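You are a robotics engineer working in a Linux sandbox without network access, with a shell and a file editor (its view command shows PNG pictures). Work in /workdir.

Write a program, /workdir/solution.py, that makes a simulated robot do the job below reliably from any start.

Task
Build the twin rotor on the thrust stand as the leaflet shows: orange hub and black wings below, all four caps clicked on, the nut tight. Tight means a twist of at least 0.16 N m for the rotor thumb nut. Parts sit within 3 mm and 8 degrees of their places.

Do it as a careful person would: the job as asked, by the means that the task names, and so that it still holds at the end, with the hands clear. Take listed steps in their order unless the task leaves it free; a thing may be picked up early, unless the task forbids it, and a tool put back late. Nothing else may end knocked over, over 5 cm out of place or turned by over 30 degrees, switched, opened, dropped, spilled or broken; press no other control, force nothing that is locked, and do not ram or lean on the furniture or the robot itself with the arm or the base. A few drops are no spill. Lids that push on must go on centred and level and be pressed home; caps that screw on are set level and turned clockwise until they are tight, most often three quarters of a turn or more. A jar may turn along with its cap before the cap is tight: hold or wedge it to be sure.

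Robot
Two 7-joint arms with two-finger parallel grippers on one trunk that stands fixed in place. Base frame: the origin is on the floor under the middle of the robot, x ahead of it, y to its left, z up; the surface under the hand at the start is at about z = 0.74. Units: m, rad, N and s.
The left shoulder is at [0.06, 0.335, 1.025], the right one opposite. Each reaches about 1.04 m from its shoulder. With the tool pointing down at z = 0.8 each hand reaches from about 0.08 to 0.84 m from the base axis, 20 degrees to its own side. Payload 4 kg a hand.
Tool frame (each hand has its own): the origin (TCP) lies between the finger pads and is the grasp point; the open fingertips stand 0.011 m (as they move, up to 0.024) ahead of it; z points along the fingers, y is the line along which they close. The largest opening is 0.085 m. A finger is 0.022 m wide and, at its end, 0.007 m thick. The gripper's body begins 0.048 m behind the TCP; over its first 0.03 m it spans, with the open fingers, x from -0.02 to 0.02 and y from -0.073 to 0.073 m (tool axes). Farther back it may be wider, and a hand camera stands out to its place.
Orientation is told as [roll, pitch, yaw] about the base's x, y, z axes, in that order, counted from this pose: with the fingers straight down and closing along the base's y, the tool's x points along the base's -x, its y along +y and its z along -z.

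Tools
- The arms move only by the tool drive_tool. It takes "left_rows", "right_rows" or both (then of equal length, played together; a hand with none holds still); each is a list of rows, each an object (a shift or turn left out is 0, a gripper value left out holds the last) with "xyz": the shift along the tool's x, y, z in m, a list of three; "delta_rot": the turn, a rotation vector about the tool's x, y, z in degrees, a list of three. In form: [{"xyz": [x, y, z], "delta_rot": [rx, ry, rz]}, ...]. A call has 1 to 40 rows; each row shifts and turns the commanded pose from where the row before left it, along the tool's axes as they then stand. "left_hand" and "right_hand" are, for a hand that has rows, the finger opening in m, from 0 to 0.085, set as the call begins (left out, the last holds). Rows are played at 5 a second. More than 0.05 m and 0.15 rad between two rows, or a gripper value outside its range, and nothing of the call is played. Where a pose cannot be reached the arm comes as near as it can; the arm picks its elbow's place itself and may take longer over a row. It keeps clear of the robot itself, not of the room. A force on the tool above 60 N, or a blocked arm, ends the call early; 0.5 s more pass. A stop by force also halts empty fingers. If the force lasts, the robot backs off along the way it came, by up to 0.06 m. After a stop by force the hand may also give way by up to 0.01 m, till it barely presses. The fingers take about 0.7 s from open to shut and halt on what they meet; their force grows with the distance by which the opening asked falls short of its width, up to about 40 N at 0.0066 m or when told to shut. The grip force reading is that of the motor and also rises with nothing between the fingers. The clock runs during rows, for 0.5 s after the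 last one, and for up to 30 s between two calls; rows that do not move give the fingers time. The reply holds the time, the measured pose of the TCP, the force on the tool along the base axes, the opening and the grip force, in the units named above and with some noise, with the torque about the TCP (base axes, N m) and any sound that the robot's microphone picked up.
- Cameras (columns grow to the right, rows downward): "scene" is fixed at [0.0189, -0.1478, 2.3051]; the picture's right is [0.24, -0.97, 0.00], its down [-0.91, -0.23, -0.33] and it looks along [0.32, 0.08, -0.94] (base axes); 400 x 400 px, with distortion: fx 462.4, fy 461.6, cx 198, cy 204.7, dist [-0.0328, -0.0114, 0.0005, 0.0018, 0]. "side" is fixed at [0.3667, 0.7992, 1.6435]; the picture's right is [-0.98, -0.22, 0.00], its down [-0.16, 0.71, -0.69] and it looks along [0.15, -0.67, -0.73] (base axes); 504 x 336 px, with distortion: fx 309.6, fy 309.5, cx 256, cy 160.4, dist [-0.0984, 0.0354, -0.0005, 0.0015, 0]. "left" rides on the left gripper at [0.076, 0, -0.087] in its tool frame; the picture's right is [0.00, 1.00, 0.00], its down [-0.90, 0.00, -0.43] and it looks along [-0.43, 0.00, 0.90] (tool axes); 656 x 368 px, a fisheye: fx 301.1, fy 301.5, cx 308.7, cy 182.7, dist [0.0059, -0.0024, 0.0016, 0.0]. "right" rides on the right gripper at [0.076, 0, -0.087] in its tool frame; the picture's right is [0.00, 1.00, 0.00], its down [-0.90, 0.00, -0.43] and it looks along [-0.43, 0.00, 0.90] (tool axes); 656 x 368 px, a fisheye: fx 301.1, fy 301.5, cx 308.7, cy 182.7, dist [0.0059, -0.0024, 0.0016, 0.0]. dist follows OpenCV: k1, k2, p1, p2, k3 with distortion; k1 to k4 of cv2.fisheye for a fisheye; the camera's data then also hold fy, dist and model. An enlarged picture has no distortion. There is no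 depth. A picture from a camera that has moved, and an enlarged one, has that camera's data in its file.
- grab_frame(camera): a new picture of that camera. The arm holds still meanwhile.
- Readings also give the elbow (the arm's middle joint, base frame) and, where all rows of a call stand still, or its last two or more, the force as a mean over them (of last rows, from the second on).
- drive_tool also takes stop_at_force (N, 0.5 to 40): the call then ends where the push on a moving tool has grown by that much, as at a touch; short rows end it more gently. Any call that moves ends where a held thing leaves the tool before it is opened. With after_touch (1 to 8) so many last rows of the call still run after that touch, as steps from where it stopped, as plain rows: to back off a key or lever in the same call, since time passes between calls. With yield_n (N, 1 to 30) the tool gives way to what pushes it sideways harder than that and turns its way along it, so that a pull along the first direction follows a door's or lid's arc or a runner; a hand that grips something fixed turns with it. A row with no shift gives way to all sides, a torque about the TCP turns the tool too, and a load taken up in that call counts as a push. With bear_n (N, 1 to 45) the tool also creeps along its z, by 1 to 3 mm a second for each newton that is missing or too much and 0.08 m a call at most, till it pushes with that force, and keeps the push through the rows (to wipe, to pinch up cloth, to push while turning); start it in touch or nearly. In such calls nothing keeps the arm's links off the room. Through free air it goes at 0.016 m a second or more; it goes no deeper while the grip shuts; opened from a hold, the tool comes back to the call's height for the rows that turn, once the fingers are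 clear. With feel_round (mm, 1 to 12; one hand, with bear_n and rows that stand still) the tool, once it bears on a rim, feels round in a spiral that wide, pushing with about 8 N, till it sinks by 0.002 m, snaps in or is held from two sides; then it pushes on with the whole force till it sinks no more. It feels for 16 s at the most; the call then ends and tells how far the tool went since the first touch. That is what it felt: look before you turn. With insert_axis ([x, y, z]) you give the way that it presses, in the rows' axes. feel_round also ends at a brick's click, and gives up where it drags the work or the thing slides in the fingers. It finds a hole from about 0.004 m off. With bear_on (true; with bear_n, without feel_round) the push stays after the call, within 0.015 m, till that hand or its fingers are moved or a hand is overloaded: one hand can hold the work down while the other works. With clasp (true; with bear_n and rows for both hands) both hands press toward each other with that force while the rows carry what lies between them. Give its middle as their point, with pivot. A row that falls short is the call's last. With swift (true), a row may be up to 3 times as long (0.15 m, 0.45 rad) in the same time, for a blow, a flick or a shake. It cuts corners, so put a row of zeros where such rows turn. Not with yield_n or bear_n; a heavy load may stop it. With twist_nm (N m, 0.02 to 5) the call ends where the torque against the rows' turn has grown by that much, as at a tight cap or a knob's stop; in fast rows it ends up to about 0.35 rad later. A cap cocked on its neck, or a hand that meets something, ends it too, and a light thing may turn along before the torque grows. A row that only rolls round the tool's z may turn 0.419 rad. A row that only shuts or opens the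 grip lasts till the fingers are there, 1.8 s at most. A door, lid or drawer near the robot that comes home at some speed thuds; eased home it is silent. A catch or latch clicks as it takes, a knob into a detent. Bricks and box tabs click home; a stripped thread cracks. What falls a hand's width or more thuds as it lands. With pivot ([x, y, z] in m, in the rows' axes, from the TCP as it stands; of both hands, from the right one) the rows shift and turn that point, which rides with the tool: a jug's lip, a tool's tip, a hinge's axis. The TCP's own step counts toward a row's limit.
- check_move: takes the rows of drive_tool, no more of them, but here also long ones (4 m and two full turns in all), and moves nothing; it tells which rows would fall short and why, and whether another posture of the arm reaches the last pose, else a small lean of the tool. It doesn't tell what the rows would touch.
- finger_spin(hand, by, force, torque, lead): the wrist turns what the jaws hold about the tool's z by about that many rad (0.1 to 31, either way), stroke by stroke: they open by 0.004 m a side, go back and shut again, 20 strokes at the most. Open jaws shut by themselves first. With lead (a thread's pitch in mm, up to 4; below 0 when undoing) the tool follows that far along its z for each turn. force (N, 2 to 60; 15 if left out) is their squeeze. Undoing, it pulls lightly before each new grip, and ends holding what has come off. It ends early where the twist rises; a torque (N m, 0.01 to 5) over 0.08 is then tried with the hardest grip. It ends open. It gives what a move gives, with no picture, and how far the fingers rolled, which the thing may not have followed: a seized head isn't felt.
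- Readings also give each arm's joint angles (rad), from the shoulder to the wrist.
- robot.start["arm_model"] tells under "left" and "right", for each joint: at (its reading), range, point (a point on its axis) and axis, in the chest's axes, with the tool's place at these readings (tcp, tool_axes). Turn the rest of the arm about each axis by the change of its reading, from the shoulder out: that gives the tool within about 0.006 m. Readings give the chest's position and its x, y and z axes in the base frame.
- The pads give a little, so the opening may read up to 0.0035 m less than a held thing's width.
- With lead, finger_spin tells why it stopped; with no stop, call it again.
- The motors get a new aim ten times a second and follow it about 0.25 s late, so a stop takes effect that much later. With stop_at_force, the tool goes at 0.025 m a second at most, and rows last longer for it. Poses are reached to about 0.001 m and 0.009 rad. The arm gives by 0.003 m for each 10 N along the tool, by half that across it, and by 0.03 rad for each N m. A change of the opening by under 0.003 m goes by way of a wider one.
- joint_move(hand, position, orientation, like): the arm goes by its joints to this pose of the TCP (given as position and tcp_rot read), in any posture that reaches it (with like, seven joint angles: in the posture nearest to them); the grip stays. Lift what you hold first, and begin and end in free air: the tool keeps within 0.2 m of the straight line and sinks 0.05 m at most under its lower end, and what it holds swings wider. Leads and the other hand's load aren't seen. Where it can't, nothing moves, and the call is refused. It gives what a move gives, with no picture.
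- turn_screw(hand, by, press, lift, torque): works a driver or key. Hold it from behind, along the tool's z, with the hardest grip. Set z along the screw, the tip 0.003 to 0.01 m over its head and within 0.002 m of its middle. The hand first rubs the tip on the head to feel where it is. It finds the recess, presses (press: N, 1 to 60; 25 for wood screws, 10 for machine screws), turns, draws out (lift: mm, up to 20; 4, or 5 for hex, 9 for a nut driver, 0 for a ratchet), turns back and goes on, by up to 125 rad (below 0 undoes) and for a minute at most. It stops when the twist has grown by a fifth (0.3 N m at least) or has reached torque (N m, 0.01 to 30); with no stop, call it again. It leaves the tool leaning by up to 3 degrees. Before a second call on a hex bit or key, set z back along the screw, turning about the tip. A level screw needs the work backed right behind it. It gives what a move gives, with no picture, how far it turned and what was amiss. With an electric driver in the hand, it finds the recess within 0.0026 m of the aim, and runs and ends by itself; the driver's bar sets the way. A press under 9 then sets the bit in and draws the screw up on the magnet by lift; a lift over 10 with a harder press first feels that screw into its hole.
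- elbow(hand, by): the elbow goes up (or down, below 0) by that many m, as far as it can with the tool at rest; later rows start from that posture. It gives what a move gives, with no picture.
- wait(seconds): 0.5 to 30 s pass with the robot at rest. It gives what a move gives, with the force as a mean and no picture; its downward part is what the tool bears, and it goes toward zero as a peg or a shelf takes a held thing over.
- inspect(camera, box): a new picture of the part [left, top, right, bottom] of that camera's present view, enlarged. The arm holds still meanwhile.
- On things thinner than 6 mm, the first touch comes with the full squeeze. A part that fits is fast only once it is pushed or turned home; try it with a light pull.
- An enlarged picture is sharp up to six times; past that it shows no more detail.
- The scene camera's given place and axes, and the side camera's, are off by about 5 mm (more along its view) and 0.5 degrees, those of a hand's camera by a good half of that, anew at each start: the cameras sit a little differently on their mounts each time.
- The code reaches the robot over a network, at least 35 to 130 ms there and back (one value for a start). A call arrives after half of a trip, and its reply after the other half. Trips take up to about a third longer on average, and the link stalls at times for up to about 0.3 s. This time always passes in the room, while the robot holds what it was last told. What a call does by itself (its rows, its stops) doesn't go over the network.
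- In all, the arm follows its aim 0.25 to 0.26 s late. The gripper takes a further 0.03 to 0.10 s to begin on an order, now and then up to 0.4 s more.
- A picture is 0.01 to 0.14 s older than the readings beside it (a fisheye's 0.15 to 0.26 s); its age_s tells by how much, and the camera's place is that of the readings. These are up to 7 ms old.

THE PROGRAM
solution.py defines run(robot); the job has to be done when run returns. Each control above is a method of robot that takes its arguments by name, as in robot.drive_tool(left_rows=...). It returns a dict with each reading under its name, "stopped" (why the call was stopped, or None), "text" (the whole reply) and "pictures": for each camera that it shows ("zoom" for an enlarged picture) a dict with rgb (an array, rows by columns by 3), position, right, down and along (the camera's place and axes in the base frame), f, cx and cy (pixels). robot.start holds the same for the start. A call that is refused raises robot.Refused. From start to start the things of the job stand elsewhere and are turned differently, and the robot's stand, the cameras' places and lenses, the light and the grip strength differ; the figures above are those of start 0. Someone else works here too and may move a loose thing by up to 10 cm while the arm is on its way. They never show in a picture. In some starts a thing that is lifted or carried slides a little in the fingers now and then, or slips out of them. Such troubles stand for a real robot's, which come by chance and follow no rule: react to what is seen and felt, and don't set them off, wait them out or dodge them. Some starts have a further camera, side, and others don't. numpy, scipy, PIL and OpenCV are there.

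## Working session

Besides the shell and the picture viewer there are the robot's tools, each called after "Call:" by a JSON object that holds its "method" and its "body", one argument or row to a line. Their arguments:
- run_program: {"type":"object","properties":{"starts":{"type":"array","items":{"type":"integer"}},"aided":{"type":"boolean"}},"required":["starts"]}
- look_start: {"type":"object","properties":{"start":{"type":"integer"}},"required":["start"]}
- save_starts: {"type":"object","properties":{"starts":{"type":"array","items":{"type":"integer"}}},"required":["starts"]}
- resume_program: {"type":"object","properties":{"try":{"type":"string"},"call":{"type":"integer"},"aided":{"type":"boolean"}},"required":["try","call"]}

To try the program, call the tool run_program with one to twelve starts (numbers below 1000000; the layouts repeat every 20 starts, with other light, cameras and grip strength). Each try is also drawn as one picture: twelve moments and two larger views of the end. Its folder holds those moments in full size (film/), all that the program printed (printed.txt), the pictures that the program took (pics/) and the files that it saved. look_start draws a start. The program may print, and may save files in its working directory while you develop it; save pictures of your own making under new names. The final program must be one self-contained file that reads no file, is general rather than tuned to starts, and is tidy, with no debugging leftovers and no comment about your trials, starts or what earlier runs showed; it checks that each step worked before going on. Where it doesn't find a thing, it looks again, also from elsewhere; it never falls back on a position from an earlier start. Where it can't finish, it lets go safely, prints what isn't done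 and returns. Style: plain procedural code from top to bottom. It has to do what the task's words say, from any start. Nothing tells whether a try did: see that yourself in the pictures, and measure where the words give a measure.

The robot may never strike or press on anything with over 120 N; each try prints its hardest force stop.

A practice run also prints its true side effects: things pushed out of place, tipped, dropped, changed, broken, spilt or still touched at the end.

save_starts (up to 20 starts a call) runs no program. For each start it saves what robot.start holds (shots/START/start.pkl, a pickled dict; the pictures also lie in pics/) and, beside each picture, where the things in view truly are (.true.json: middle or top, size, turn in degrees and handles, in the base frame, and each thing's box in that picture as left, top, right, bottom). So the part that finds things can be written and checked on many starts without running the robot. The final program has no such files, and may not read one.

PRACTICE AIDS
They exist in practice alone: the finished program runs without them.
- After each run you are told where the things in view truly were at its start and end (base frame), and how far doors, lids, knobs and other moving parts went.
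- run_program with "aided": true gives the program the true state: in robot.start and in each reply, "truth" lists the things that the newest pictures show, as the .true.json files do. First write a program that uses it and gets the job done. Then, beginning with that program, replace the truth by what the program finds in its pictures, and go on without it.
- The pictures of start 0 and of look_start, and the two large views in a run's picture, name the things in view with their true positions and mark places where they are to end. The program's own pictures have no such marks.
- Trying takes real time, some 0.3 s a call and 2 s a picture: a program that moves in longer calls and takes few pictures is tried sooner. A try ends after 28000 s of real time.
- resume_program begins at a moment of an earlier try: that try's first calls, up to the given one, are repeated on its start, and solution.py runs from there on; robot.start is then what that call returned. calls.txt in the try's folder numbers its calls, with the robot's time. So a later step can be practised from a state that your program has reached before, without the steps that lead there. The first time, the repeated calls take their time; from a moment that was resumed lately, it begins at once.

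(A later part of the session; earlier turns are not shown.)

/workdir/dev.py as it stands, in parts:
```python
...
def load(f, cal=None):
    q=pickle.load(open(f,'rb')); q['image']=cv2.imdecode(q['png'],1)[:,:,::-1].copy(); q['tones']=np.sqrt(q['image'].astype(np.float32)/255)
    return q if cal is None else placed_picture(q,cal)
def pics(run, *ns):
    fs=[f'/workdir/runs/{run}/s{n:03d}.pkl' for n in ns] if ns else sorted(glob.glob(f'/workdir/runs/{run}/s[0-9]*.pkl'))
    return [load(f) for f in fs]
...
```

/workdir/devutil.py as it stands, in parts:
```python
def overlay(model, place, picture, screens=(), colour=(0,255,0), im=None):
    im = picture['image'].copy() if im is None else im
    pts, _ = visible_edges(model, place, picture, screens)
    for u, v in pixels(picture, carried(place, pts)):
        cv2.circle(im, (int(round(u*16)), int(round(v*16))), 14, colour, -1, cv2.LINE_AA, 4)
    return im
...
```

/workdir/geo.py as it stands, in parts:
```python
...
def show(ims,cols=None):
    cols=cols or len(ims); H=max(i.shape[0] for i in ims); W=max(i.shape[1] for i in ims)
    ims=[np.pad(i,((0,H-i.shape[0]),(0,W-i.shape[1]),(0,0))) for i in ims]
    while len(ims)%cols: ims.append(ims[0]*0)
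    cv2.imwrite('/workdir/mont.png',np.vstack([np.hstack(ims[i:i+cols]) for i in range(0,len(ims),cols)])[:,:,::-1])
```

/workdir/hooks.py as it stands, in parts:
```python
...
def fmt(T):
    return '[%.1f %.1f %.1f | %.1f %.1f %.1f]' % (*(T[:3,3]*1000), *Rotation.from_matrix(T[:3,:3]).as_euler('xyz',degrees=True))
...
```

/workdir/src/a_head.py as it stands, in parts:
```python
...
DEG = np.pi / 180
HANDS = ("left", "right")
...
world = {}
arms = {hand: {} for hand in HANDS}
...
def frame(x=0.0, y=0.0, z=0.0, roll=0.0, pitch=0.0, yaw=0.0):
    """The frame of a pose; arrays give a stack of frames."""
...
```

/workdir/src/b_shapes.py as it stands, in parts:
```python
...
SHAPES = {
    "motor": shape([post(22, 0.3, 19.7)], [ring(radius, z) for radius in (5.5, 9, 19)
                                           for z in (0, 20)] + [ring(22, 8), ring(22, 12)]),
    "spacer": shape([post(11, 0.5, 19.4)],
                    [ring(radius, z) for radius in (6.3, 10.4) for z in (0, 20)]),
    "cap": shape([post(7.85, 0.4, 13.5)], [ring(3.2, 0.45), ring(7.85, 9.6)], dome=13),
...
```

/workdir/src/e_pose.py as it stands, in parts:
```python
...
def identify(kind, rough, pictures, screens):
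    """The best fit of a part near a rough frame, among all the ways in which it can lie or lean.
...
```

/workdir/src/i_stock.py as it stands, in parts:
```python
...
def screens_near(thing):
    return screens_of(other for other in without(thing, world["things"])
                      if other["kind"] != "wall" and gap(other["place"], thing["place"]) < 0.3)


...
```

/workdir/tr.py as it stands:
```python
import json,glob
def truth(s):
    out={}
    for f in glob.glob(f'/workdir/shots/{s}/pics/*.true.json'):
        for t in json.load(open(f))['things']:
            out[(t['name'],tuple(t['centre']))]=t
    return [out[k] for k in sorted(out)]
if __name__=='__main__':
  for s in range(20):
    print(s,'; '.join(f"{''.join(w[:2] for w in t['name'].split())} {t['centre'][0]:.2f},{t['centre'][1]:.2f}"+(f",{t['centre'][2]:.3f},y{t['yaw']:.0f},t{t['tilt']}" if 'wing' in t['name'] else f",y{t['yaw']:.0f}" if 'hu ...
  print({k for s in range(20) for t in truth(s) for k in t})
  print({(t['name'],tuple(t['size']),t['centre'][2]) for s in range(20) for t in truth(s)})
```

View /workdir/runs/030_start38/film.png

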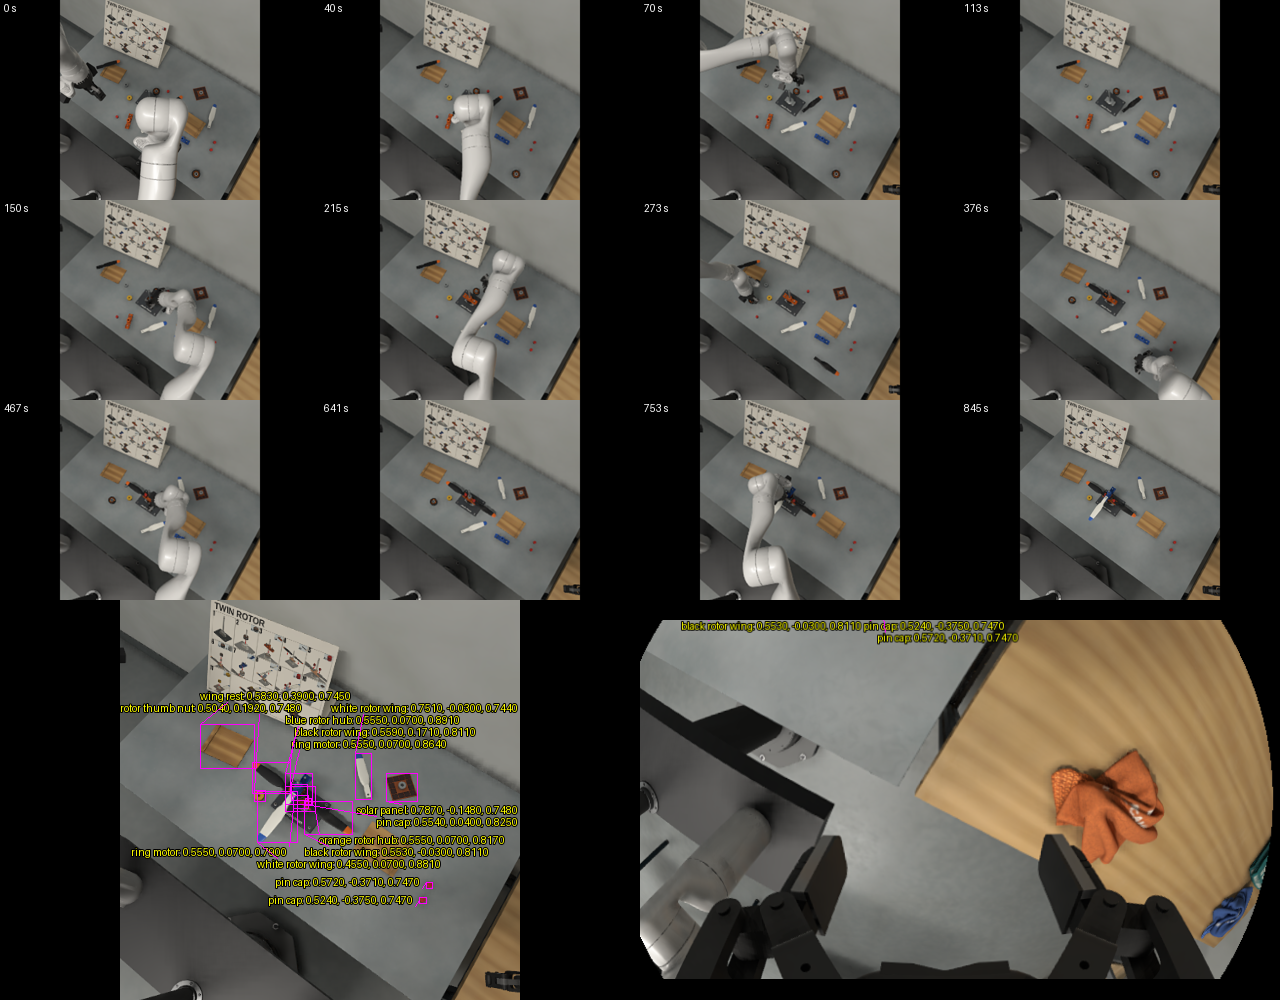

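```bash
cd /workdir && cat src/e_pose.py src/d_fit.py; cat devutil.py
```

```text
# ---------------------------------------------------------------- telling how a fallen part lies

# The angles (degrees) by which a part can have tipped over and still lie at rest.
TIPS = {"motor": (0, 90, 180), "cap": (0, 90, 180), "nut": (0, 90, 180), "spacer": (0, 90),
        "orange hub": (0, 90), "blue hub": (0, 90), "black wing": (0, 180), "white wing": (0, 180),
        "panel": (0,)}
# The colour that marks a part however it lies; a wing is found by its looks either way up.
STRAY_COLOUR = {"motor": "black", "cap": "red", "nut": "yellow", "spacer": "busy",
                "orange hub": "orange", "blue hub": "blue", "panel": "brown"}


def resting(kind, tip):
    """A part's frame in a level one under its middle, with its top tipped toward that one's x."""
    turn = frame(pitch=tip * DEG) @ frame(yaw=np.pi / 2 * ("hub" in kind and tip > 0))
    corners = carried(turn, SHAPES[kind]["corners"])
    return frame(*-corners.mean(0)[:2], -corners[:, 2].min()) @ turn


def tip_of(part):
    return min(TIPS[part["kind"]], key=lambda tip: abs(tip * DEG - lean(part["place"])))


def centre_of(kind, place):
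    return carried(place, SHAPES[kind]["corners"]).mean(0)


def level_frame(kind, place):
    return frame(*centre_of(kind, place), yaw=heading(place))


def coils_shown(place, pictures):
    """How much the coils of a motor show on its top and not on its bottom."""
    total = 0.0
    for picture in pictures:
        eye = carried(inverse(place), picture["frame"][None, :3, 3])[0]
        for z, sign in ((20, 1), (0, -1)):
            if sign * unit(eye)[2] > 0.25:
                coils = colour_at(picture, "coil", carried(place, hoop(14, z)))
                total += sign * (coils.mean() - 0.3)
    return total


def settled(kind, place, pictures, screens):
    """A guess at a part fitted freely to pictures: the evidence, the share of edges, the frame."""
    model, turning = SHAPES[kind], 10 if PERIOD[kind] or 1 < lean(place) < 2 else 0
    place, share = fit(model, place, pictures, [4, 4, 4, 8, 8, turning], screens,
                       pivot=level_frame(kind, place), spans=(3, 2.5, 2, 1.5, 1, 0.6, 0.6))
    colours = 100 * coils_shown(place, pictures) if kind == "motor" else 0.0
    return evidence(model, place, pictures, screens) + colours, share, place


def identify(kind, rough, pictures, screens):
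    """The best fit of a part near a rough frame, among all the ways in which it can lie or lean.

    Returns its evidence, share of edges and frame, and the evidence for the next best way.
    """
    model, (x, y, _), results = SHAPES[kind], centre_of(kind, rough), []
    reach = np.clip(1.2 * model["corners"][:, 1].max() / MM, 12, 26)
    shifts = grid((reach, 2), (reach, 2), (6, 3), 0, 0, 0)
    for tip in TIPS[kind]:
        period = np.pi * (1 if kind == "spacer" else 2) if tip == 90 else PERIOD[kind]
        yaws = np.arange(0, period or DEG, (12 if PERIOD[kind] else 20) * DEG)
        if "wing" in kind:
            yaws = heading(rough) + (tip + np.array([-6, 0, 6])) * DEG
        fits = []
        for yaw in yaws:
            places = frame(x, y, TABLE + 0.006, yaw=yaw) @ shifts @ resting(kind, tip)
            guess = best_places(model, places, pictures, 2 * MM, screens)[0]
            fits.append(settled(kind, guess, pictures, screens))
        results.append(max(fits, key=lambda result: result[0]))
        place, pivot = results[-1][2], level_frame(kind, results[-1][2])
        leans = pivot @ grid((4, 2), (4, 2), (6, 3), (36, 9), (27, 9), 0) @ inverse(pivot) @ place
        results += [settled(kind, guess, pictures, screens)
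                    for guess in best_places(model, leans, pictures, 2 * MM, screens, 4)]
    detail("   identify", kind, " | ".join("%.0f %.2f %.0f" % (e, s, lean(p) / DEG) for e, s, p in sorted(results, key=lambda r: -r[0])[::2]))  # dev
    proof, share, place = max(results, key=lambda result: result[0])
    rivals = [other for other, _, where in results if where[:3, 2] @ place[:3, 2] < 0.5
              and (kind != "spacer" or where[:3, 2] @ place[:3, 2] > -0.5)]
    return proof, share, place, max(rivals, default=0.0)


def strays(kind, pictures, area, things):
    """Rough frames where a part's colour shows that none of the known things accounts for.

    Places that have changed since the first survey come first.
    """
    if kind not in STRAY_COLOUR:
        return []
    step = 4 * MM
    xs, ys = np.meshgrid(np.arange(*area[0], step), np.arange(*area[1], step))
    points = np.c_[xs.ravel(), ys.ravel(), np.full(xs.size, TABLE + 0.012)]
    solid = [thing for thing in things if thing["kind"] not in ("rest", "wall")]
    screens = screens_of(solid, "bulk")
    total, count = np.zeros(xs.size), np.zeros(xs.size)
    for picture, first in zip(pictures, world["first survey"]):
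        seen = in_sight(picture, points, screens, 5 * MM)
        now, then = (sample(view["tones"], pixels(view, points).reshape(*xs.shape, 2))
                     for view in (picture, first))
        changed = np.clip(np.linalg.norm(now - then, axis=2).ravel() / 0.1 - 0.3, 0.1, 1)
        total += seen * changed * colour_at(picture, STRAY_COLOUR[kind], points)
        count += seen
    shown = (total / np.maximum(count, 1.5)).reshape(xs.shape)
    width = np.ptp(SHAPES[kind]["corners"], axis=0).max() / step
    shown = ndimage.gaussian_filter(shown, width / 4) - 2 * ndimage.gaussian_filter(shown, width)
    peaks = (shown == ndimage.maximum_filter(shown, int(width) + 4)) & (shown > 0.015)
    order = np.argsort(-shown[peaks])
    log("   strays", kind, np.c_[xs[peaks], ys[peaks], shown[peaks]][order[:5]].round(3).tolist())  # dev
    return list(frame(xs[peaks], ys[peaks], TABLE)[order]) if peaks.any() else []


# ---------------------------------------------------------------- fitting a shape's edges

def pixels(picture, points):
    """Where points of the base frame appear in a picture."""
    local = (points - picture["frame"][:3, 3]) @ picture["frame"][:3, :3]
    return picture["centre"] + picture["f"] * local[..., :2] / np.maximum(local[..., 2:], 1e-3)


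def in_picture(picture, spots, border=3):
    rows, columns = picture["image"].shape[:2]
    return ((spots > border) & (spots < np.array([columns, rows]) - 1 - border)).all(-1)


def sample(image, spots):
    spots = spots.astype(np.float32)
    return cv2.remap(image, spots[..., 0], spots[..., 1], cv2.INTER_LINEAR,
                     borderMode=cv2.BORDER_REPLICATE)


def pixel_size(picture, place):
    depth = (place[:3, 3] - picture["frame"][:3, 3]) @ picture["frame"][:3, 2]
    return max(depth, 0.05) / picture["f"]


def visible_edges(model, place, picture, screens):
    """The edge points that a picture can show (in the part's frame), and their image normals."""
    eye = picture["frame"][None, :3, 3]
    local_eye = carried(inverse(place), eye)[0]
    edges = [(model["points"], model["tangents"])]
    for x, y, radius, bottom, top in model["posts"]:
        away = local_eye[:2] - (x, y)
        spread = np.arccos(min(1.0, radius / np.linalg.norm(away)))
        for angle in np.arctan2(away[1], away[0]) + np.array([-spread, spread]):
            flank = np.array([x + radius * np.cos(angle), y + radius * np.sin(angle)]) / MM
            edges.append(line((*flank, bottom / MM), (*flank, top / MM)))
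    points, tangents = (np.vstack(column) for column in zip(*edges))
    sight = unit(local_eye - points)
    keep = np.linalg.norm(np.cross(sight, tangents), axis=1) > 0.3
    if local_eye[2] > model["dome"]:
        keep &= (points[:, 2] < model["dome"]) | ((points * sight)[:, :2].sum(1) < 0)
    keep &= ~hidden(model["solids"], points, local_eye, -0.1 * MM)
    placed = carried(place, points)
    for solids, where in list(screens) + picture["screens"]:
        back = inverse(where)
        keep &= ~hidden(solids, carried(back, placed), carried(back, eye)[0], 0.3 * MM)
    spots = pixels(picture, placed)
    keep &= in_picture(picture, spots)
    along = unit(pixels(picture, carried(place, points + 1e-4 * tangents)) - spots)
    return points[keep], np.c_[-along[:, 1], along[:, 0]][keep]


def nearest_edges(picture, spots, normals, span):
    """Offset along each normal to the strongest edge within span pixels, and its strength."""
    offsets = np.arange(-int(span) - 3, int(span) + 4)
    along = np.c_[normals[:, 1], -normals[:, 0]]
    across = spots[:, None] + offsets[:, None] * normals[:, None]
    profile = sum(sample(picture["tones"], across + k * along[:, None]) for k in (-1.5, 0, 1.5)) / 3
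    slope = np.linalg.norm(ndimage.gaussian_filter1d(profile, 0.9, axis=1, order=1), axis=2)
    peaks = (slope[:, 1:-1] >= slope[:, :-2]) & (slope[:, 1:-1] > slope[:, 2:])
    worth = peaks * slope[:, 1:-1] * np.exp(-(offsets[1:-1] / span) ** 2)
    best, rows = worth.argmax(1) + 1, np.arange(len(spots))
    before, peak, after = (slope[rows, best + k] for k in (-1, 0, 1))
    fine = np.clip(0.5 * (before - after) / np.minimum(before - 2 * peak + after, -1e-6), -1, 1)
    return offsets[best] + fine, peak * peaks[rows, best - 1]


def fit(model, place, pictures, sigma, screens=(), prior=None, pivot=None,
        spans=(2.5, 1.5, 1.0, 0.6, 0.6)):
    """Moves a shape onto the edges in the pictures; returns its frame and the share of edges seen.

    sigma is how far (mm, degrees) it may be from prior, along the axes of the frame pivot;
    spans are the search widths in mm, one for each round.
    """
    prior = place if prior is None else prior
    pivot = prior if pivot is None else pivot
    sigma = np.array(sigma, float) * np.repeat([MM, DEG], 3) + 1e-7
    base = inverse(pivot) @ prior
    start = inverse(pivot) @ place @ inverse(base)
    change = np.r_[start[:3, 3], Rotation.from_matrix(start[:3, :3]).as_euler("xyz")]
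    nudges = np.vstack([np.zeros(6), 1e-5 * np.eye(6)])
    share = 0.0
    for span in spans:
        places = pivot @ frame(*(change + nudges).T) @ base
        slopes, misses, strengths, sizes = [], [], [], []
        for picture in pictures:
            points, normals = visible_edges(model, places[0], picture, screens)
            if len(points):
                size = pixel_size(picture, places[0])
                spots = pixels(picture, carried(places, points))
                miss, strength = nearest_edges(picture, spots[0], normals,
                                               max(2.0, span * MM / size))
                slopes.append(((spots[1:] - spots[0]) * normals).sum(2).T * size / 1e-5)
                misses.append(miss * size)
                strengths.append(strength)
                sizes.append(np.full(len(points), size))
        if sum(map(len, misses)) < 12:
            return place, 0.0
        slope, miss, strength, size = map(np.concatenate, (slopes, misses, strengths, sizes))
        noise = np.maximum(0.25 * span * MM, 0.6 * size)
        step = np.zeros(6)
        for _ in range(5):
            left = miss - slope @ step
            weight = strength / (strength + 0.02) / (1 + (left / noise) ** 2) / (4 * noise) ** 2
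            step = np.linalg.solve(slope.T * weight @ slope + np.diag(sigma ** -2),
                                   slope.T @ (weight * miss) - change / sigma ** 2)
        change = change + step
        share = np.mean((np.abs(left) < np.maximum(0.45 * MM, 1.2 * size)) & (strength > 0.008))
    return pivot @ frame(*change) @ base, share


def evidence(model, place, pictures, screens):
    """How much pictures speak for a frame: each edge point that is met adds to it, others take.

    The shape may shift a little for each picture, as the camera's places aren't quite exact.
    """
    total = 0.0
    for picture in pictures:
        own, _ = fit(model, place, [picture], [0.4, 0.4, 0.4, 0, 0, 0], screens, spans=(1, 0.6))
        points, normals = visible_edges(model, own, picture, screens)
        if len(points):
            size, spots = pixel_size(picture, own), pixels(picture, carried(own, points))
            miss, strength = nearest_edges(picture, spots, normals, max(2.0, MM / size))
            total += ((strength > 0.008) * np.exp(-(miss * size / (0.35 * MM)) ** 2) - 0.33).sum()
    return total


def best_places(model, places, pictures, step, screens=(), count=1):
    """Those of many frames, about step apart, whose edges match the pictures best."""
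    middle = places[len(places) // 2]
    total = np.zeros(len(places))
    for picture in pictures:
        points, normals = visible_edges(model, middle, picture, screens)
        if len(points) < 12:
            continue
        every = len(points) // 120 + 1
        points, normals = points[::every], normals[::every].astype(np.float32)
        blur = max(0.8, 0.45 * step / pixel_size(picture, middle))
        smooth = cv2.GaussianBlur(picture["tones"], (0, 0), blur)
        spots = pixels(picture, carried(places, points))
        ahead, behind = (sample(smooth, spots + k * blur * normals) for k in (1, -1))
        contrast = np.linalg.norm(ahead - behind, axis=2) * in_picture(picture, spots)
        total += (contrast / (contrast + 0.06)).mean(1)
    return places[np.argsort(-total)[:count]]


def grid(*ranges):
    """Frames on a grid; each of the six ranges is 0 or (reach, step), in mm or degrees."""
    axes = [np.arange(-(span[0] // span[1]), span[0] // span[1] + 1) * span[1] * scale
            if span else np.zeros(1) for span, scale in zip(ranges, np.repeat([MM, DEG], 3))]
    return frame(*(values.ravel() for values in np.meshgrid(*axes, indexing="ij")))
def overlay(model, place, picture, screens=(), colour=(0,255,0), im=None):
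    im = picture['image'].copy() if im is None else im
    pts, _ = visible_edges(model, place, picture, screens)
    for u, v in pixels(picture, carried(place, pts)):
        cv2.circle(im, (int(round(u*16)), int(round(v*16))), 14, colour, -1, cv2.LINE_AA, 4)
    return im
def show(ims, cols=None, size=None, name='/workdir/mont.png'):
    if size: ims=[cv2.resize(i,None,fx=size/max(i.shape[:2]),fy=size/max(i.shape[:2]),interpolation=cv2.INTER_AREA) for i in ims]
    cols=cols or len(ims); H=max(i.shape[0] for i in ims); W=max(i.shape[1] for i in ims)
    ims=[np.pad(i,((0,H-i.shape[0]),(0,W-i.shape[1]),(0,0))) for i in ims]
    while len(ims)%cols: ims.append(ims[0]*0)
    cv2.imwrite(name,np.vstack([np.hstack(ims[i:i+cols]) for i in range(0,len(ims),cols)])[:,:,::-1])
def fmt(T):
    return '[%.1f %.1f %.1f | %.1f %.1f %.1f]' % (*(T[:3,3]*1000), *Rotation.from_matrix(T[:3,:3]).as_euler('xyz',degrees=True))
def topview(things, title=''):
    S=things[0]['place']; im=np.full((420,620,3),150,np.uint8)
    COL={'motor':(120,60,0),'cap':(255,0,0),'nut':(255,220,0),'panel':(100,30,30),'orange hub':(255,120,0),'blue hub':(0,0,255),'black wing':(0,0,0),'white wing':(255,255,255),'spacer':(0,200,200),'rest':(200,160,90),'stand':(70,70,70),'leaflet':(230,230,200)}
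    for t in sorted(things,key=lambda t:t['kind'] not in FURNITURE):
        if t['kind']=='wall': continue
        for so in SHAPES[t['kind']]['bulk']:
            p=carried(t['place'],skin([so],.004))-S[:3,3]
            uv=np.c_[310-p[:,1]*520,230-p[:,0]*650*.8]
            cv2.fillConvexPoly(im,cv2.convexHull((uv*16).astype(np.int32)),COL[t['kind']],cv2.LINE_AA,4)
    cv2.putText(im,title,(5,20),0,.6,(0,0,0),2)
    return im
```

```bash
cd /workdir && cat src/e_find.py src/c_arms.py; cat /sys/fs/cgroup/memory.max /sys/fs/cgroup/memory.events /sys/fs/cgroup/memory.peak 2>/dev/null; ulimit -a | head -20
```

```text
# ---------------------------------------------------------------- finding things by their colours

def dots(xs, ys, z):
    return np.array([[x, y, z] for x in xs for y in ys]) * MM


def hoop(radius, z):
    return ring(radius, z)[0][::int(2 + radius / 4)]


def hub_looks(colour):
    return [(colour, dots([41], [0], 6)), (colour, hoop(8.3, 34)),
            (colour, dots([-43, -38, -18, 18, 38, 43], [-6, 0, 6], 8)),
            ("not " + colour, dots([-52, 52], [-5, 5], 3)),
            ("not " + colour, dots([-40, -30, 30, 40], [-20, 20], 6))]


def wing_looks(colour, tip):
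    return [(tip, dots([140], [0], 5)), (tip, dots([134, 140, 146], [-4, 4], 7)),
            (colour, dots([55, 75, 95, 115, 124], [-8, 0, 8], 8)),
            (colour, dots([8, 16, 24, 32], [-3, 3], 11)),
            ("not " + tip, dots([135, 145, 156], [-17, 17], 5))]


def on_leaflet(ups, ys):
    return np.array([[148 * up, y, 264 * up] for up in ups for y in ys]) * MM


# What each thing looks like from above: patches of points with their colour.
LOOKS = {
    "leaflet": [("white", on_leaflet([0.03], [0])),
                ("white", on_leaflet([0.04, 0.1], range(-200, 201, 25))),
                ("white", on_leaflet([0.05, 0.1, 0.2, 0.3, 0.4], [-200, 200])),
                ("not white", dots([-12], range(-200, 201, 50), 0)),
                ("not white", on_leaflet([0.02, 0.06, 0.1], [-226])),
                ("not white", on_leaflet([0.02, 0.06, 0.1], [226]))],
    "rest": [("wood", dots([0], [40], 5)), ("wood", dots([-62, 62], [-45, -20, 0, 20, 45], 5)),
             ("wood", dots([-40, -15, 15, 40], [-47, 47], 5)),
             ("not wood", dots([-78, 78], [-45, -20, 20, 45], 3)),
             ("not wood", dots([-55, -20, 20, 55], [-63, 63], 3))],
    "stand": [("black", dots([38], [0], 12)), ("black", dots([-50, 50], [-45, -20, 20, 45], 12)),
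              ("black", dots([-25, 0, 25], [-69, 69], 12)), ("metal", dots([-7, 7], [-25, 25], 34)),
              ("not black", dots([-64, 64], [-60, -20, 20, 60], 3)),
              ("not black", dots([-40, 0, 40], [-84, 84], 3))],
    "panel": [("shade", dots([0], [0], 16)), ("metal", hoop(8.7, 16)),
              ("brown", dots([-32, -16, 0, 16, 32], [-32, 32], 3)),
              ("brown", dots([-32, 32], [-16, 0, 16], 3)), ("brown", hoop(20, 3))],
    "orange hub": hub_looks("orange"),
    "blue hub": hub_looks("blue"),
    "motor": [("shade", dots([0], [0], 20)), ("coil", hoop(14, 20)), ("not coil", hoop(29, 8)),
              ("shade", hoop(21, 17)), ("not coil", dots([-3, 3], [-3, 3], 20))],
    "black wing": wing_looks("black", "orange"),
    "white wing": wing_looks("white", "blue"),
    "nut": [("yellow", dots([10], [0], 16)), ("yellow", hoop(12, 16)), ("not yellow", hoop(24, 8))],
    "cap": [("red", dots([0], [0], 14)), ("red", hoop(4.5, 14)), ("not red", hoop(15, 7))],
    "spacer": [("shade", dots([0], [0], 20)), ("shade", hoop(2.5, 20)), ("metal", hoop(8.3, 20)),
               ("not coil", hoop(15, 18)), ("not black", hoop(24, 8)), ("not white", hoop(17, 10))],
}
FURNITURE = ("stand", "leaflet", "rest", "wall")
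# The turn after which a thing looks the same again; 0 for round things.
PERIOD = {"leaflet": 2 * np.pi, "rest": np.pi, "stand": np.pi, "panel": np.pi / 2,
          "orange hub": np.pi, "blue hub": np.pi, "black wing": 2 * np.pi, "white wing": 2 * np.pi,
          "motor": 0, "nut": 0, "cap": 0, "spacer": 0}


def table_grey(pictures):
    colours = np.vstack([picture["image"][:340:4, ::4].reshape(-1, 3) for picture in pictures])
    plain = (colours.max(1) < 1.35 * colours.min(1)) & (colours.min(1) > 60)
    return np.percentile(colours[plain], 60, axis=0).astype(np.float32)


def colour_maps(picture):
    """For each colour, how well each pixel has it (0 to 1), in the light of the table's grey."""
    if "colours" not in picture:
        balanced = picture["image"] / arms[picture["hand"]]["grey"]
        hue, sat, value = cv2.split(cv2.cvtColor(balanced, cv2.COLOR_RGB2HSV))

        def ramp(values, zero, one):
            return np.clip((values - zero) / (one - zero), 0, 1)

        def tint(middle, width):
            return ramp(np.abs(wrap(hue - middle, 360)), width + 3, width)

        vivid, pale = ramp(sat, 0.25, 0.4), ramp(sat, 0.3, 0.15)
        corners = np.sqrt(np.abs(cv2.cornerMinEigenVal(np.sqrt(value), 15)))
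        picture["colours"] = {
            "red": tint(0, 7) * vivid * ramp(value, 0.4, 0.7), "yellow": tint(42, 5) * vivid,
            "orange": tint(18, 5) * vivid, "blue": tint(222, 12) * vivid,
            "wood": tint(34, 8) * ramp(sat, 0.2, 0.3),
            "brown": tint(13, 11) * ramp(sat, 0.08, 0.2),
            "coil": cv2.dilate(tint(23, 12) * ramp(sat, 0.15, 0.3), np.ones((3, 3))),
            "black": ramp(value, 0.85, 0.6) * pale, "white": ramp(value, 1.1, 1.35) * pale,
            "shade": ramp(value, 1.0, 0.65), "metal": ramp(value, 0.45, 0.75) * pale,
            "busy": ramp(corners, 0.008, 0.05) * pale}
    return picture["colours"]


def colour_at(picture, colour, points):
    spots = pixels(picture, points)
    nearest = np.clip(spots + 0.5, 0, len(picture["image"]) - 1).astype(int)
    values = colour_maps(picture)[colour.removeprefix("not ")][nearest[..., 1], nearest[..., 0]]
    return (1 - values if colour.startswith("not ") else values) * in_picture(picture, spots)


def colour_score(kind, picture, places):
    score = 1.0
    for colour, points in LOOKS[kind][1:]:
        score = score * colour_at(picture, colour, carried(places, points)).mean(-1)
    return score


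def screens_of(things, extent="solids"):
    return [(SHAPES[thing["kind"]][extent], thing["place"]) for thing in things]


def in_sight(picture, points, screens, swell=0.0):
    seen = in_picture(picture, pixels(picture, points))
    for solids, where in list(screens) + picture["screens"]:
        back = inverse(where)
        eye = carried(back, picture["frame"][None, :3, 3])[0]
        seen[seen] = ~hidden(solids, carried(back, points[seen]), eye, swell)
    return seen


def colour_guesses(kind, picture, area, screens):
    """Scores and frames where the colours of a picture suggest the thing, within an area."""
    step = (5 if kind in FURNITURE else 2) * MM
    colour, (anchor,) = LOOKS[kind][0]
    xs, ys = np.meshgrid(np.arange(*area[0], step), np.arange(*area[1], step))
    seeds = np.c_[xs.ravel(), ys.ravel(), np.full(xs.size, TABLE + anchor[2])]
    seeds = seeds[colour_at(picture, colour, seeds) > 0.5]
    seeds = seeds[in_sight(picture, seeds, screens)]
    if kind == "panel":
        seeds = seeds[colour_at(picture, "brown", seeds[:, None] + hoop(25, -13)).mean(1) > 0.5]
    if not len(seeds):
        return []
    best, yaws = np.zeros(len(seeds)), np.zeros(len(seeds))
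    places = np.tile(np.eye(4), (len(seeds), 1, 1))
    turns = (-25 * DEG, 26 * DEG) if kind == "leaflet" else (0, PERIOD[kind] or DEG)
    for yaw in np.arange(*turns, 5 * DEG):
        places[:] = frame(yaw=yaw)
        places[:, :3, 3] = seeds - places[0, :3, :3] @ anchor
        score = colour_score(kind, picture, places)
        yaws[score > best] = yaw
        best = np.maximum(best, score)
    guesses = []
    while best.max() > 0.12 and len(guesses) < 8:
        index = best.argmax()
        guesses.append((best[index], frame(*seeds[index], yaw=yaws[index]) @ frame(*-anchor)))
        best[np.linalg.norm(seeds - seeds[index], axis=1) < 0.015] = 0
    return guesses


def looseness(kind):
    """How far (mm, degrees) a thing on the table may be from a first guess at it."""
    if "wing" in kind:
        return [5, 5, 5, 8, 5, 5]
    return [5, 5, 0.3, 0, 0, 5 if PERIOD[kind] else 0]


def unrolled(place, across=None):
    """A wing's frame turned about its root till its y axis lies along across, or else level."""
    across = np.cross([0, 0, 1], place[:3, 0]) if across is None else across
    across = unit(across * np.sign(across @ place[:3, 1]))
    up = unit(np.cross(place[:3, 0], across))
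    root = frame(0.015, 0, ROOT_HEIGHT / 2)
    result = place @ root
    result[:3, :3] = np.transpose([np.cross(across, up), across, up])
    return result @ inverse(root)


def middle(kind, place):
    return place @ frame(0.07 if "wing" in kind else 0.0)


def overlap(kind, place, things):
    """Whether the middle of a thing would lie in or on one of some others."""
    point = carried(middle(kind, place), np.array([[0, 0, 0.006]]))
    for thing in things:
        local = carried(inverse(thing["place"]), point)
        if distance_to(SHAPES[thing["kind"]]["bulk"], local)[0] < 0.005:
            return True
    return False


def doubts_about(kind, place):
    """How often a close look has failed to show a kind of thing at a place."""
    return sum(other == kind and gap(place, where) < 0.008 for other, where in world["doubts"])


def find(kind, pictures, area, count, screens=()):
    """Up to count things of a kind that the pictures show on the table, the surest first."""
    guesses = [guess for picture in (pictures if count else [])
               for guess in colour_guesses(kind, picture, area, screens)]
    found, tried = [], []
    for _, guess in sorted(guesses, key=lambda guess: -guess[0])[:12 + 6 * count]:
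        sure = [thing for thing in found if thing["score"] > 0.55]
        if len(sure) == count:
            break
        if overlap(kind, guess, sure) or any(gap(guess, other) < 0.006 for other in tried):
            continue
        probes = carried(guess, np.vstack([points for _, points in LOOKS[kind]]))
        views = [picture for picture in pictures if in_sight(picture, probes, screens).mean() > 0.8]
        start = guess
        if kind in FURNITURE:
            places = guess @ grid((24, 4), (24, 4), 0, 0, 0, (6, 3))
            start = best_places(SHAPES[kind], places, views, 4 * MM, screens)[0]
        for sigma in (looseness(kind), [5, 5, 0.05, 8, 2, 5]):
            place, share = fit(SHAPES[kind], start, views, sigma, screens,
                               spans=(5, 4, 3, 2, 1.5, 1))
            if place[2, 3] > TABLE - 0.003:
                break
        tried += [guess, place]
        if share:
            colours = np.mean([colour_score(kind, picture, place) ** 0.5 for picture in views])
            found.append({"kind": kind, "place": unrolled(place) if "wing" in kind else place,
                          "score": share * colours * 0.7 ** doubts_about(kind, place)})
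    things = []
    for thing in sorted(found, key=lambda thing: -thing["score"]):
        if thing["score"] > 0.15 and not overlap(kind, thing["place"], things):
            things.append(thing)
    return things[:count]


# ---------------------------------------------------------------- moving and looking

MOUNT = frame(0.0764, 0, -0.087, 0, -25.49 * DEG, 0) @ frame(yaw=90 * DEG)
# The covariance of the tool's place and turn about the commanded ones.
SCATTER = np.diag(np.repeat([0.6 * MM, 0.2 * DEG], 3) ** 2)


class Setback(Exception):
    """Something went otherwise than planned: the hand has to draw back and look again."""


def note(reply):
    """Keeps the readings of a reply."""
    for hand, arm in arms.items():
        arm.update(tool=tool_frame(np.r_[reply[hand + "_position"], reply[hand + "_tcp_rot"]]),
                   width=reply[hand + "_width"], force=np.array(reply[hand + "_ft_force"]),
                   joints=np.array(reply[hand + "_joint angles"]))
    return reply


def restart_aim(hand, yaw_near):
    """After a move that no rows account for, only the reading tells the commanded pose."""
    arms[hand].update(aim=tool_pose(arms[hand]["tool"], yaw_near), spread=2 * SCATTER)


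def correct_aim(hand, start):
    """Weighs the reading after a move from start into the aim, as a Kalman filter does."""
    arm, lever = arms[hand], np.eye(6)
    aim, tool = tool_frame(arm["aim"]), arm["tool"]
    lever[:3, 3:] = np.cross(np.eye(3), aim[:3, 3] - start[:3]).T
    spread = lever @ arm["spread"] @ lever.T + 0.03 * SCATTER
    unrest = min(4.0, 0.7 + (np.linalg.norm(aim[:3, 3] - start[:3]) / 0.15) ** 2)
    gain = spread @ np.linalg.inv(spread + SCATTER * (unrest + arm["force"] @ arm["force"] / 8))
    turn = Rotation.from_matrix(tool[:3, :3] @ aim[:3, :3].T).as_rotvec()
    change = gain @ np.r_[tool[:3, 3] - aim[:3, 3], turn]
    innovation(hand, np.r_[tool[:3, 3] - aim[:3, 3], turn], spread)  # dev
    aim[:3, 3] += change[:3]
    aim[:3, :3] = Rotation.from_rotvec(change[3:]).as_matrix() @ aim[:3, :3]
    arm.update(aim=tool_pose(aim, arm["aim"][5]), spread=spread - gain @ spread)


def between(poses, step=0.047, turn=0.14):
    """Poses in small steps along straight pieces, from the first of the given ones to the last."""
    result = [poses[0]]
    for start, end in zip(poses, poses[1:]):
        change = end - start
        count = int(max(np.linalg.norm(change[:3]) / step, np.linalg.norm(change[3:]) / turn)) + 1
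        result += [start + change * (k + 1) / count for k in range(count)]
    return np.array(result)


def apart(poses, tool):
    """How far poses are from a tool frame; a turn counts as it moves a point 0.14 m away."""
    return np.linalg.norm((tool_frame(poses) - tool) * [0.1, 0.1, 0.1, 1], axis=(-1, -2))


def rows_along(start, poses):
    """Rows from a pose through others, rounded as the robot rounds them, and where they end."""
    rows, aim = [], tool_frame(start)
    for tool in tool_frame(poses):
        move = inverse(aim) @ tool
        shift = move[:3, 3].round(4)
        turn = Rotation.from_matrix(move[:3, :3]).as_rotvec(degrees=True).round(2)
        rows.append({"xyz": shift.tolist(), "delta_rot": turn.tolist()})
        move[:3, 3], move[:3, :3] = shift, Rotation.from_rotvec(turn, degrees=True).as_matrix()
        aim = aim @ move
    return rows, tool_pose(aim, poses[-1][5])


def drive(robot, hand, goals, rest=0, opening=None, step=0.047, **options):
    """Moves the tool through the goals and then holds it still for some rows.

    Rows count from the commanded pose, which is kept as the arm's aim.
    """
    arm = arms[hand]
    poses = between([arm["aim"], *goals], step)
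    poses = np.vstack([poses, np.tile(poses[-1], (rest, 1))])
    if opening is not None:
        options[hand + "_hand"] = float(np.clip(opening, 0, 0.085))
    for first in range(0, len(poses) - 1, 40):
        piece = poses[first:first + 41]
        rows, end = rows_along(arm["aim"], piece[1:])
        reply = note(robot.drive_tool(**{hand + "_rows": rows}, **options))
        arm["aim"] = end
        if reply["stopped"] or "out of reach" in reply["text"]:
            restart_aim(hand, piece[apart(piece, arm["tool"]).argmin(), 5])
            return reply
    correct_aim(hand, poses[0])
    return reply


def travel(robot, hand, goals, **options):
    """A move that has to arrive."""
    reply = drive(robot, hand, goals, **options)
    if reply["stopped"]:
        raise Setback(reply["stopped"].split(";")[0])
    if apart(goals[-1], arms[hand]["tool"]) > 0.015:
        raise Setback("the arm fell short")


def snap(robot, hand, point, radius):
    """An enlarged picture of a ball about a point, from where the hand rests."""
    lens = arms[hand]["lens"]
    rows, columns = lens["rgb"].shape[:2]
    local = carried(inverse(arms[hand]["tool"] @ MOUNT), np.array([point]))[0]
    distance = np.linalg.norm(local)
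    spot = (lens["cx"], lens["cy"]) + lens["f"] * np.arccos(local[2] / distance) * unit(local[:2])
    half = np.clip(lens["f"] * np.arctan(radius / distance), 30, 210) * np.ones(2)
    half[1] = min(half[1], rows / 2 - 1)
    spot = np.clip(spot, half, (columns, rows) - half)
    box = [int(value) for value in (*(spot - half), *(spot + half))]
    zoom = robot.inspect(camera=hand, box=box)["pictures"]["zoom"]
    picture = {"hand": hand, "image": zoom["rgb"], "f": zoom["f"],
               "centre": np.array([zoom["cx"], zoom["cy"]]),
               "axes": np.array([zoom["right"], zoom["down"], zoom["along"]]).T,
               "reading": arms[hand]["tool"], "width": arms[hand]["width"],
               "tones": np.sqrt(zoom["rgb"].astype(np.float32) / 255)}
    return placed_picture(picture, arms[hand]["calibration"])


def placed_picture(picture, calibration):
    """A picture with the frames of its camera and its tool.

    The calibration holds the camera's offset on its mount (six values) and the turn of the
    axes that come with the pictures (three values).
    """
    tool = picture["reading"].copy()
    turned = Rotation.from_rotvec(calibration[6:]).as_matrix() @ picture["axes"]
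    tool[:3, :3] = turned @ MOUNT[:3, :3].T
    return dict(picture, tool=tool, frame=tool @ MOUNT @ frame(*calibration[:6]),
                screens=[(finger_solids(picture["width"]) + HAND_SOLIDS[:1], tool)])
real-time non-blocking time  (microseconds, -R) unlimited
core file size              (blocks, -c) 0
data seg size               (kbytes, -d) unlimited
scheduling priority                 (-e) 0
file size                   (blocks, -f) unlimited
pending signals                     (-i) 15872
max locked memory           (kbytes, -l) 8192
max memory size             (kbytes, -m) unlimited
open files                          (-n) 20000
pipe size                (512 bytes, -p) 8
POSIX message queues         (bytes, -q) 819200
real-time priority                  (-r) 0
stack size                  (kbytes, -s) 8192
cpu time                   (seconds, -t) unlimited
max user processes                  (-u) 15872
virtual memory              (kbytes, -v) unlimited
file locks                          (-x) unlimited
```

```bash
cd /workdir && cat > mem.py <<'E'
from dev import *
import resource, tracemalloc
def rss(): return resource.getrusage(resource.RUSAGE_SELF).ru_maxrss/1024
run='030_start38'
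W,A,_,_=pickle.load(open(f'runs/{run}/state10.pkl','rb')); world.update(W)
for h in HANDS: arms[h].update(A[h])
print('base',rss())
P=pics(run,86,87,88,89); print('pics',rss(), [p['image'].shape for p in P])
rough=frame(.7004,-.0799,.739,yaw=44.8*DEG)
part=[t for t in world['things'] if t['kind']=='white wing' and not t.get('mounted')][0]
t=time.time(); detail=print
r=identify('white wing',rough,P,screens_near(part)); print(r[0],r[1],fmt(r[2]),r[3],time.time()-t,rss())
ims=[overlay(SHAPES['white wing'],r[2],p) for p in P+pics(run,74,75)]
show(ims,3,600)
E
python mem.py; ps aux --sort=-rss | head -8 | cut -c1-200; for d in runs/030_*; do echo $d $(stat -c %y $d/state00.pkl | cut -c12-19) $(stat -c %y $d/detail.txt | cut -c12-19); done
```

```text
base 94.77734375
pics 127.09375 [(656, 656, 3), (656, 656, 3), (656, 656, 3), (656, 656, 3)]
480.1977405753356 0.7763761467889908 [700.2 -79.9 740.8 | 0.2 2.6 44.6] 418.4558694972733 3.175795078277588 259.1953125
USER       PID %CPU %MEM    VSZ   RSS TTY      STAT START   TIME COMMAND
root         1  0.8  0.3  65196 13072 ?        S<Ll 12:09   0:59 /process_api --firecracker-init --addr 0.0.0.0:2024 --max-ws-buffer-size 32768 --block-local-connections --log-vsock-port 5002 --contro
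agent    21368  0.0  0.1   7112  4228 ?        R    14:07   0:00 ps aux --sort=-rss
agent    21370  0.0  0.0   7696  3316 ?        S    14:07   0:00 cut -c1-200
agent     1293  0.0  0.0   5788  3248 ?        Ss   12:11   0:00 bash /dev/fd/3
agent    21369  0.0  0.0   7696  3168 ?        S    14:07   0:00 head -8
agent    21360  0.0  0.0   5788  2992 ?        S    14:07   0:00 bash /dev/fd/3
runs/030_start20 13:23:45 13:59:47
runs/030_start21 13:25:32 13:52:00
runs/030_start23 13:24:26 13:55:52
runs/030_start26 13:23:47 13:54:01
runs/030_start32 13:25:29 13:56:04
runs/030_start36 13:22:29 13:50:36
runs/030_start38 13:25:34 13:42:57
runs/030_start39 13:23:48 14:03:21
```

View /workdir/mont.png

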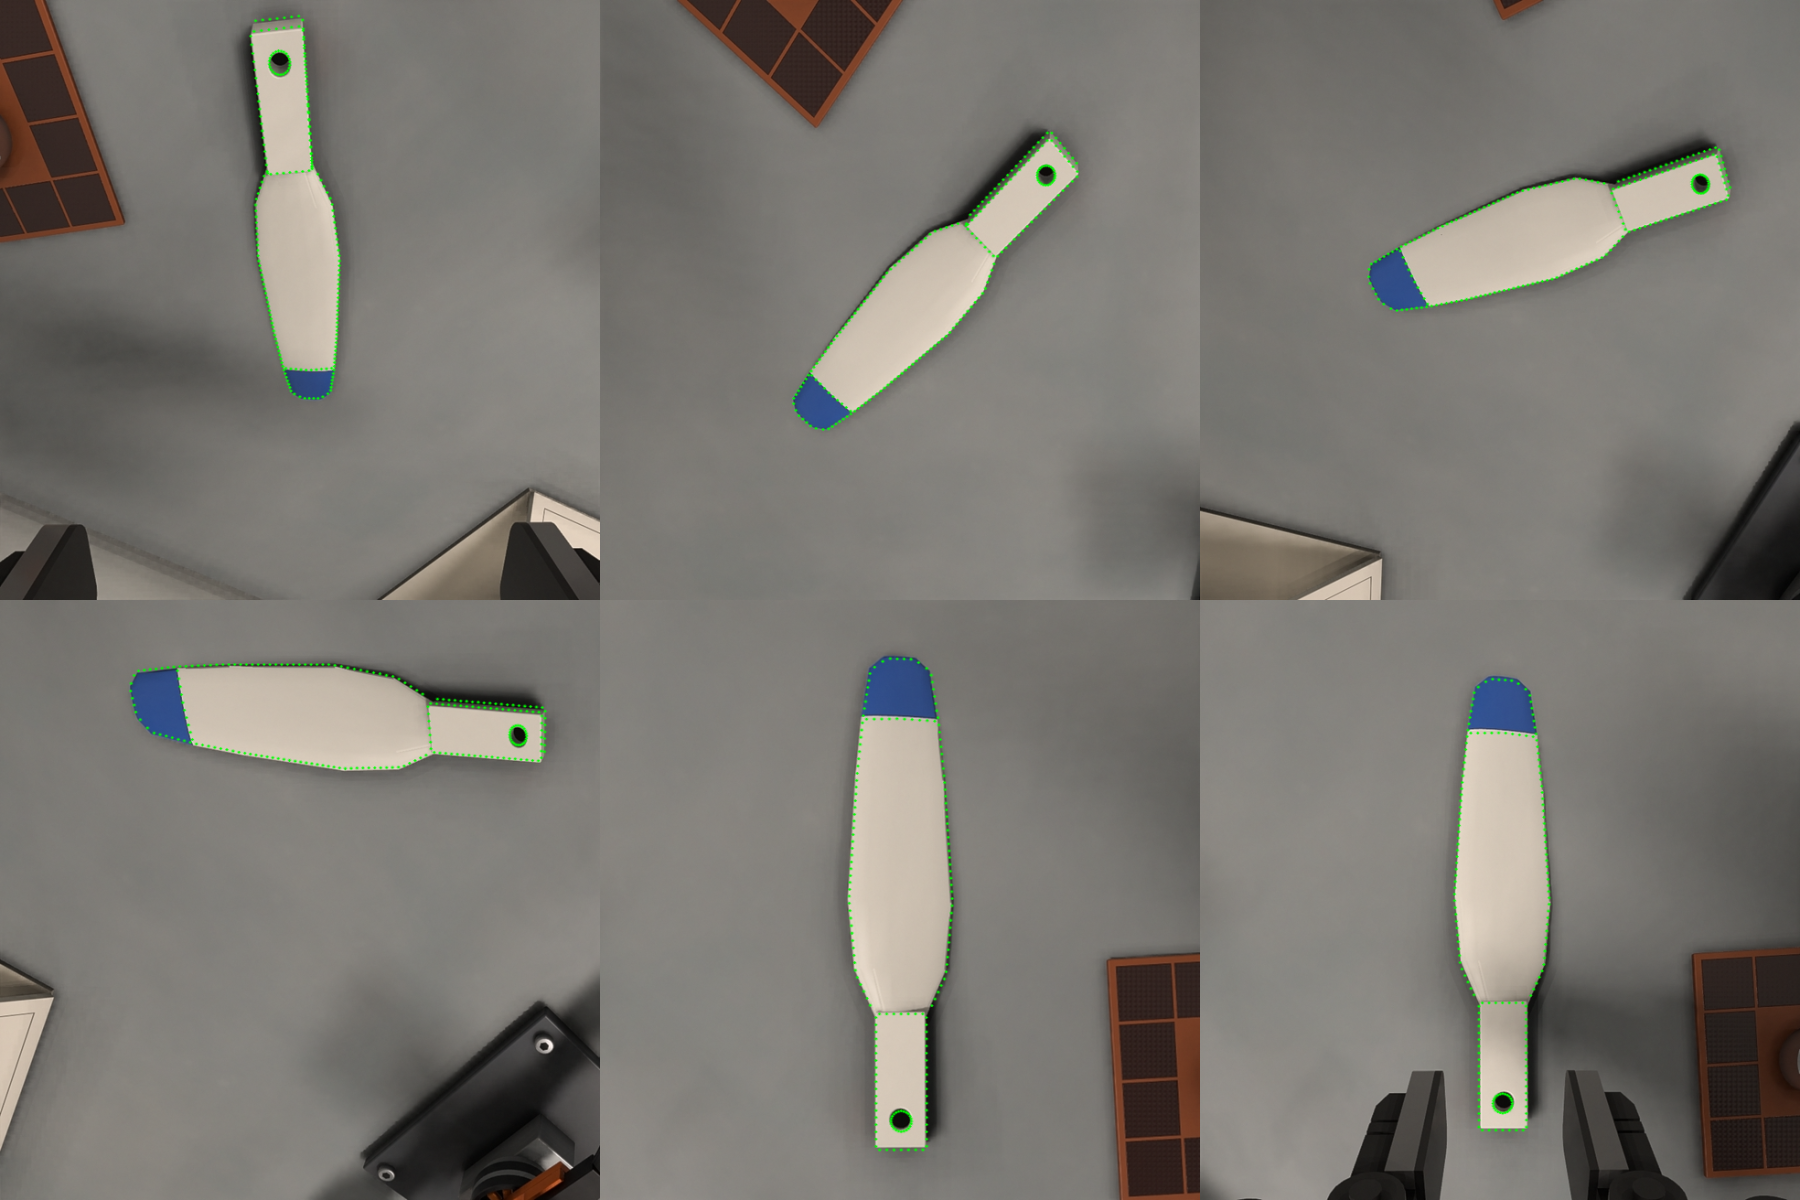

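```bash
cd /workdir && cat off.py; grep -n "lru_cache\|cache\|world\[" src/*.py | grep -v "world\[\"things\"\]\|world\[\"stand\"\]" | head -30; cat src/a_head.py | sed -n 1,91p
```

```text
exec(open('k.py').read())
W=pickle.load(open('worlds.pkl','rb'))
ims=[]
for s in map(int,sys.argv[1:]):
    use_world(W[s])
    out=[]; t0=time.time()
    for i in range(len(STEPS)):
      for _ in range(6):
        pl=next_plans(i); kind=STEPS[i][0]
        if not pl:
            out.append(kind+':NONE'); g=step_goal(i,world['things']); part=loose(kind,world['things'])[0]
            part.update(place=g['seat'],mounted=True); break
        p=pl[0]; g=p['goal']; k=g['kind']; k=k[:1]+k.split()[-1][:2]
        old=p['part']['place'][:2,3]-world['stand'][:2,3]
        p['part']['place']=g['seat']@p['placed']
        if g['base']=='table':
            out.append('[ASIDE %s %s %s>%s]'%(k,desc(p),(old*100).round().astype(int),((g['seat'][:2,3]-world['stand'][:2,3])*100).round().astype(int)))
        else:
            out.append(k+':'+desc(p)); p['part']['mounted']=True; break
    print(s,world['stand'][:2,3],'%.0fs'%(time.time()-t0),' '.join(out),flush=True)
src/e_find.py:190:    return sum(other == kind and gap(place, where) < 0.008 for other, where in world["doubts"])
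src/e_pose.py:97:    for picture, first in zip(pictures, world["first survey"]):
src/f_reach.py:12:    place = np.tile(world["chest"], (len(joints), 1, 1))
src/f_reach.py:68:    shoulder = world["chest"] @ np.r_[arms[hand]["model"]["point"][1], 1]
src/f_reach.py:207:    world["chest"][:3, :3] = np.transpose(robot.start["chest axes"])
src/h_plan.py:248:    worth[(clearance < 0.03) | (world["table"].find_simplex(outlines) < 0).any(1)] = -np.inf
src/i_stock.py:129:        world["doubts"].append((kind, rough))
"""Builds the twin rotor on the thrust stand, in the order of the leaflet.

The hand cameras survey the table and are calibrated on the stand's four screws. Each part is
then located by fitting its edges, gripped, measured again in the fingers, lowered onto the
shaft or its pin under force control, and checked in a picture before the next one is taken.

A pose is [x, y, z, roll, pitch, yaw]; a frame is a 4 x 4 matrix. A part's own frame has its
origin at the bottom of its bore. Units are m, rad and N.
"""
import cv2
import numpy as np
from scipy import ndimage
from scipy.optimize import least_squares
from scipy.spatial import Delaunay, KDTree
from scipy.spatial.transform import Rotation

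MM = 0.001
DEG = np.pi / 180
HANDS = ("left", "right")
SIDE = {"left": 1, "right": -1}
TABLE = 0.74

world = {}
arms = {hand: {} for hand in HANDS}


# ---------------------------------------------------------------- frames

def wrap(angle, period=2 * np.pi):
    return (angle + period / 2) % period - period / 2


def unit(vectors):
    return vectors / (np.linalg.norm(vectors, axis=-1, keepdims=True) + 1e-12)


def frame(x=0.0, y=0.0, z=0.0, roll=0.0, pitch=0.0, yaw=0.0):
    """The frame of a pose; arrays give a stack of frames."""
    values = np.stack(np.broadcast_arrays(x, y, z, roll, pitch, yaw), -1).astype(float)
    result = np.zeros(values.shape[:-1] + (4, 4))
    turns = Rotation.from_euler("xyz", values[..., 3:].reshape(-1, 3)).as_matrix()
    result[..., :3, :3] = turns.reshape(values.shape[:-1] + (3, 3))
    result[..., :3, 3] = values[..., :3]
    result[..., 3, 3] = 1
    return result


def inverse(place):
    return np.linalg.inv(place)


def carried(place, points):
    """Points given in a frame, expressed in that frame's parent."""
    return points @ np.swapaxes(place[..., :3, :3], -1, -2) + place[..., None, :3, 3]


def heading(place):
    return np.arctan2(place[..., 1, 0], place[..., 0, 0])


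def lean(place):
    return np.arccos(np.clip(place[..., 2, 2], -1, 1))


def gap(first, second):
    """Horizontal distance between the origins of two frames."""
    return np.linalg.norm(first[..., :2, 3] - second[..., :2, 3], axis=-1)


FINGERS_DOWN = np.diag([-1.0, 1.0, -1.0, 1.0])


def tool_frame(pose):
    return frame(*np.moveaxis(np.asarray(pose, float), -1, 0)) @ FINGERS_DOWN


def tool_pose(place, yaw_near=0.0):
    """The pose of a tool frame, with the yaw wound to lie nearest to yaw_near."""
    turned = place @ FINGERS_DOWN
    angles = (np.arctan2(turned[..., 2, 1], turned[..., 2, 2]),
              -np.arcsin(np.clip(turned[..., 2, 0], -1, 1)),
              yaw_near + wrap(heading(turned) - yaw_near))
    return np.concatenate([place[..., :3, 3], np.stack(angles, -1)], -1)


def shifted(pose, dx=0.0, dy=0.0, dz=0.0):
    result = np.array(pose, float)
    result[..., 0] += dx
    result[..., 1] += dy
    result[..., 2] += dz
    return result
```

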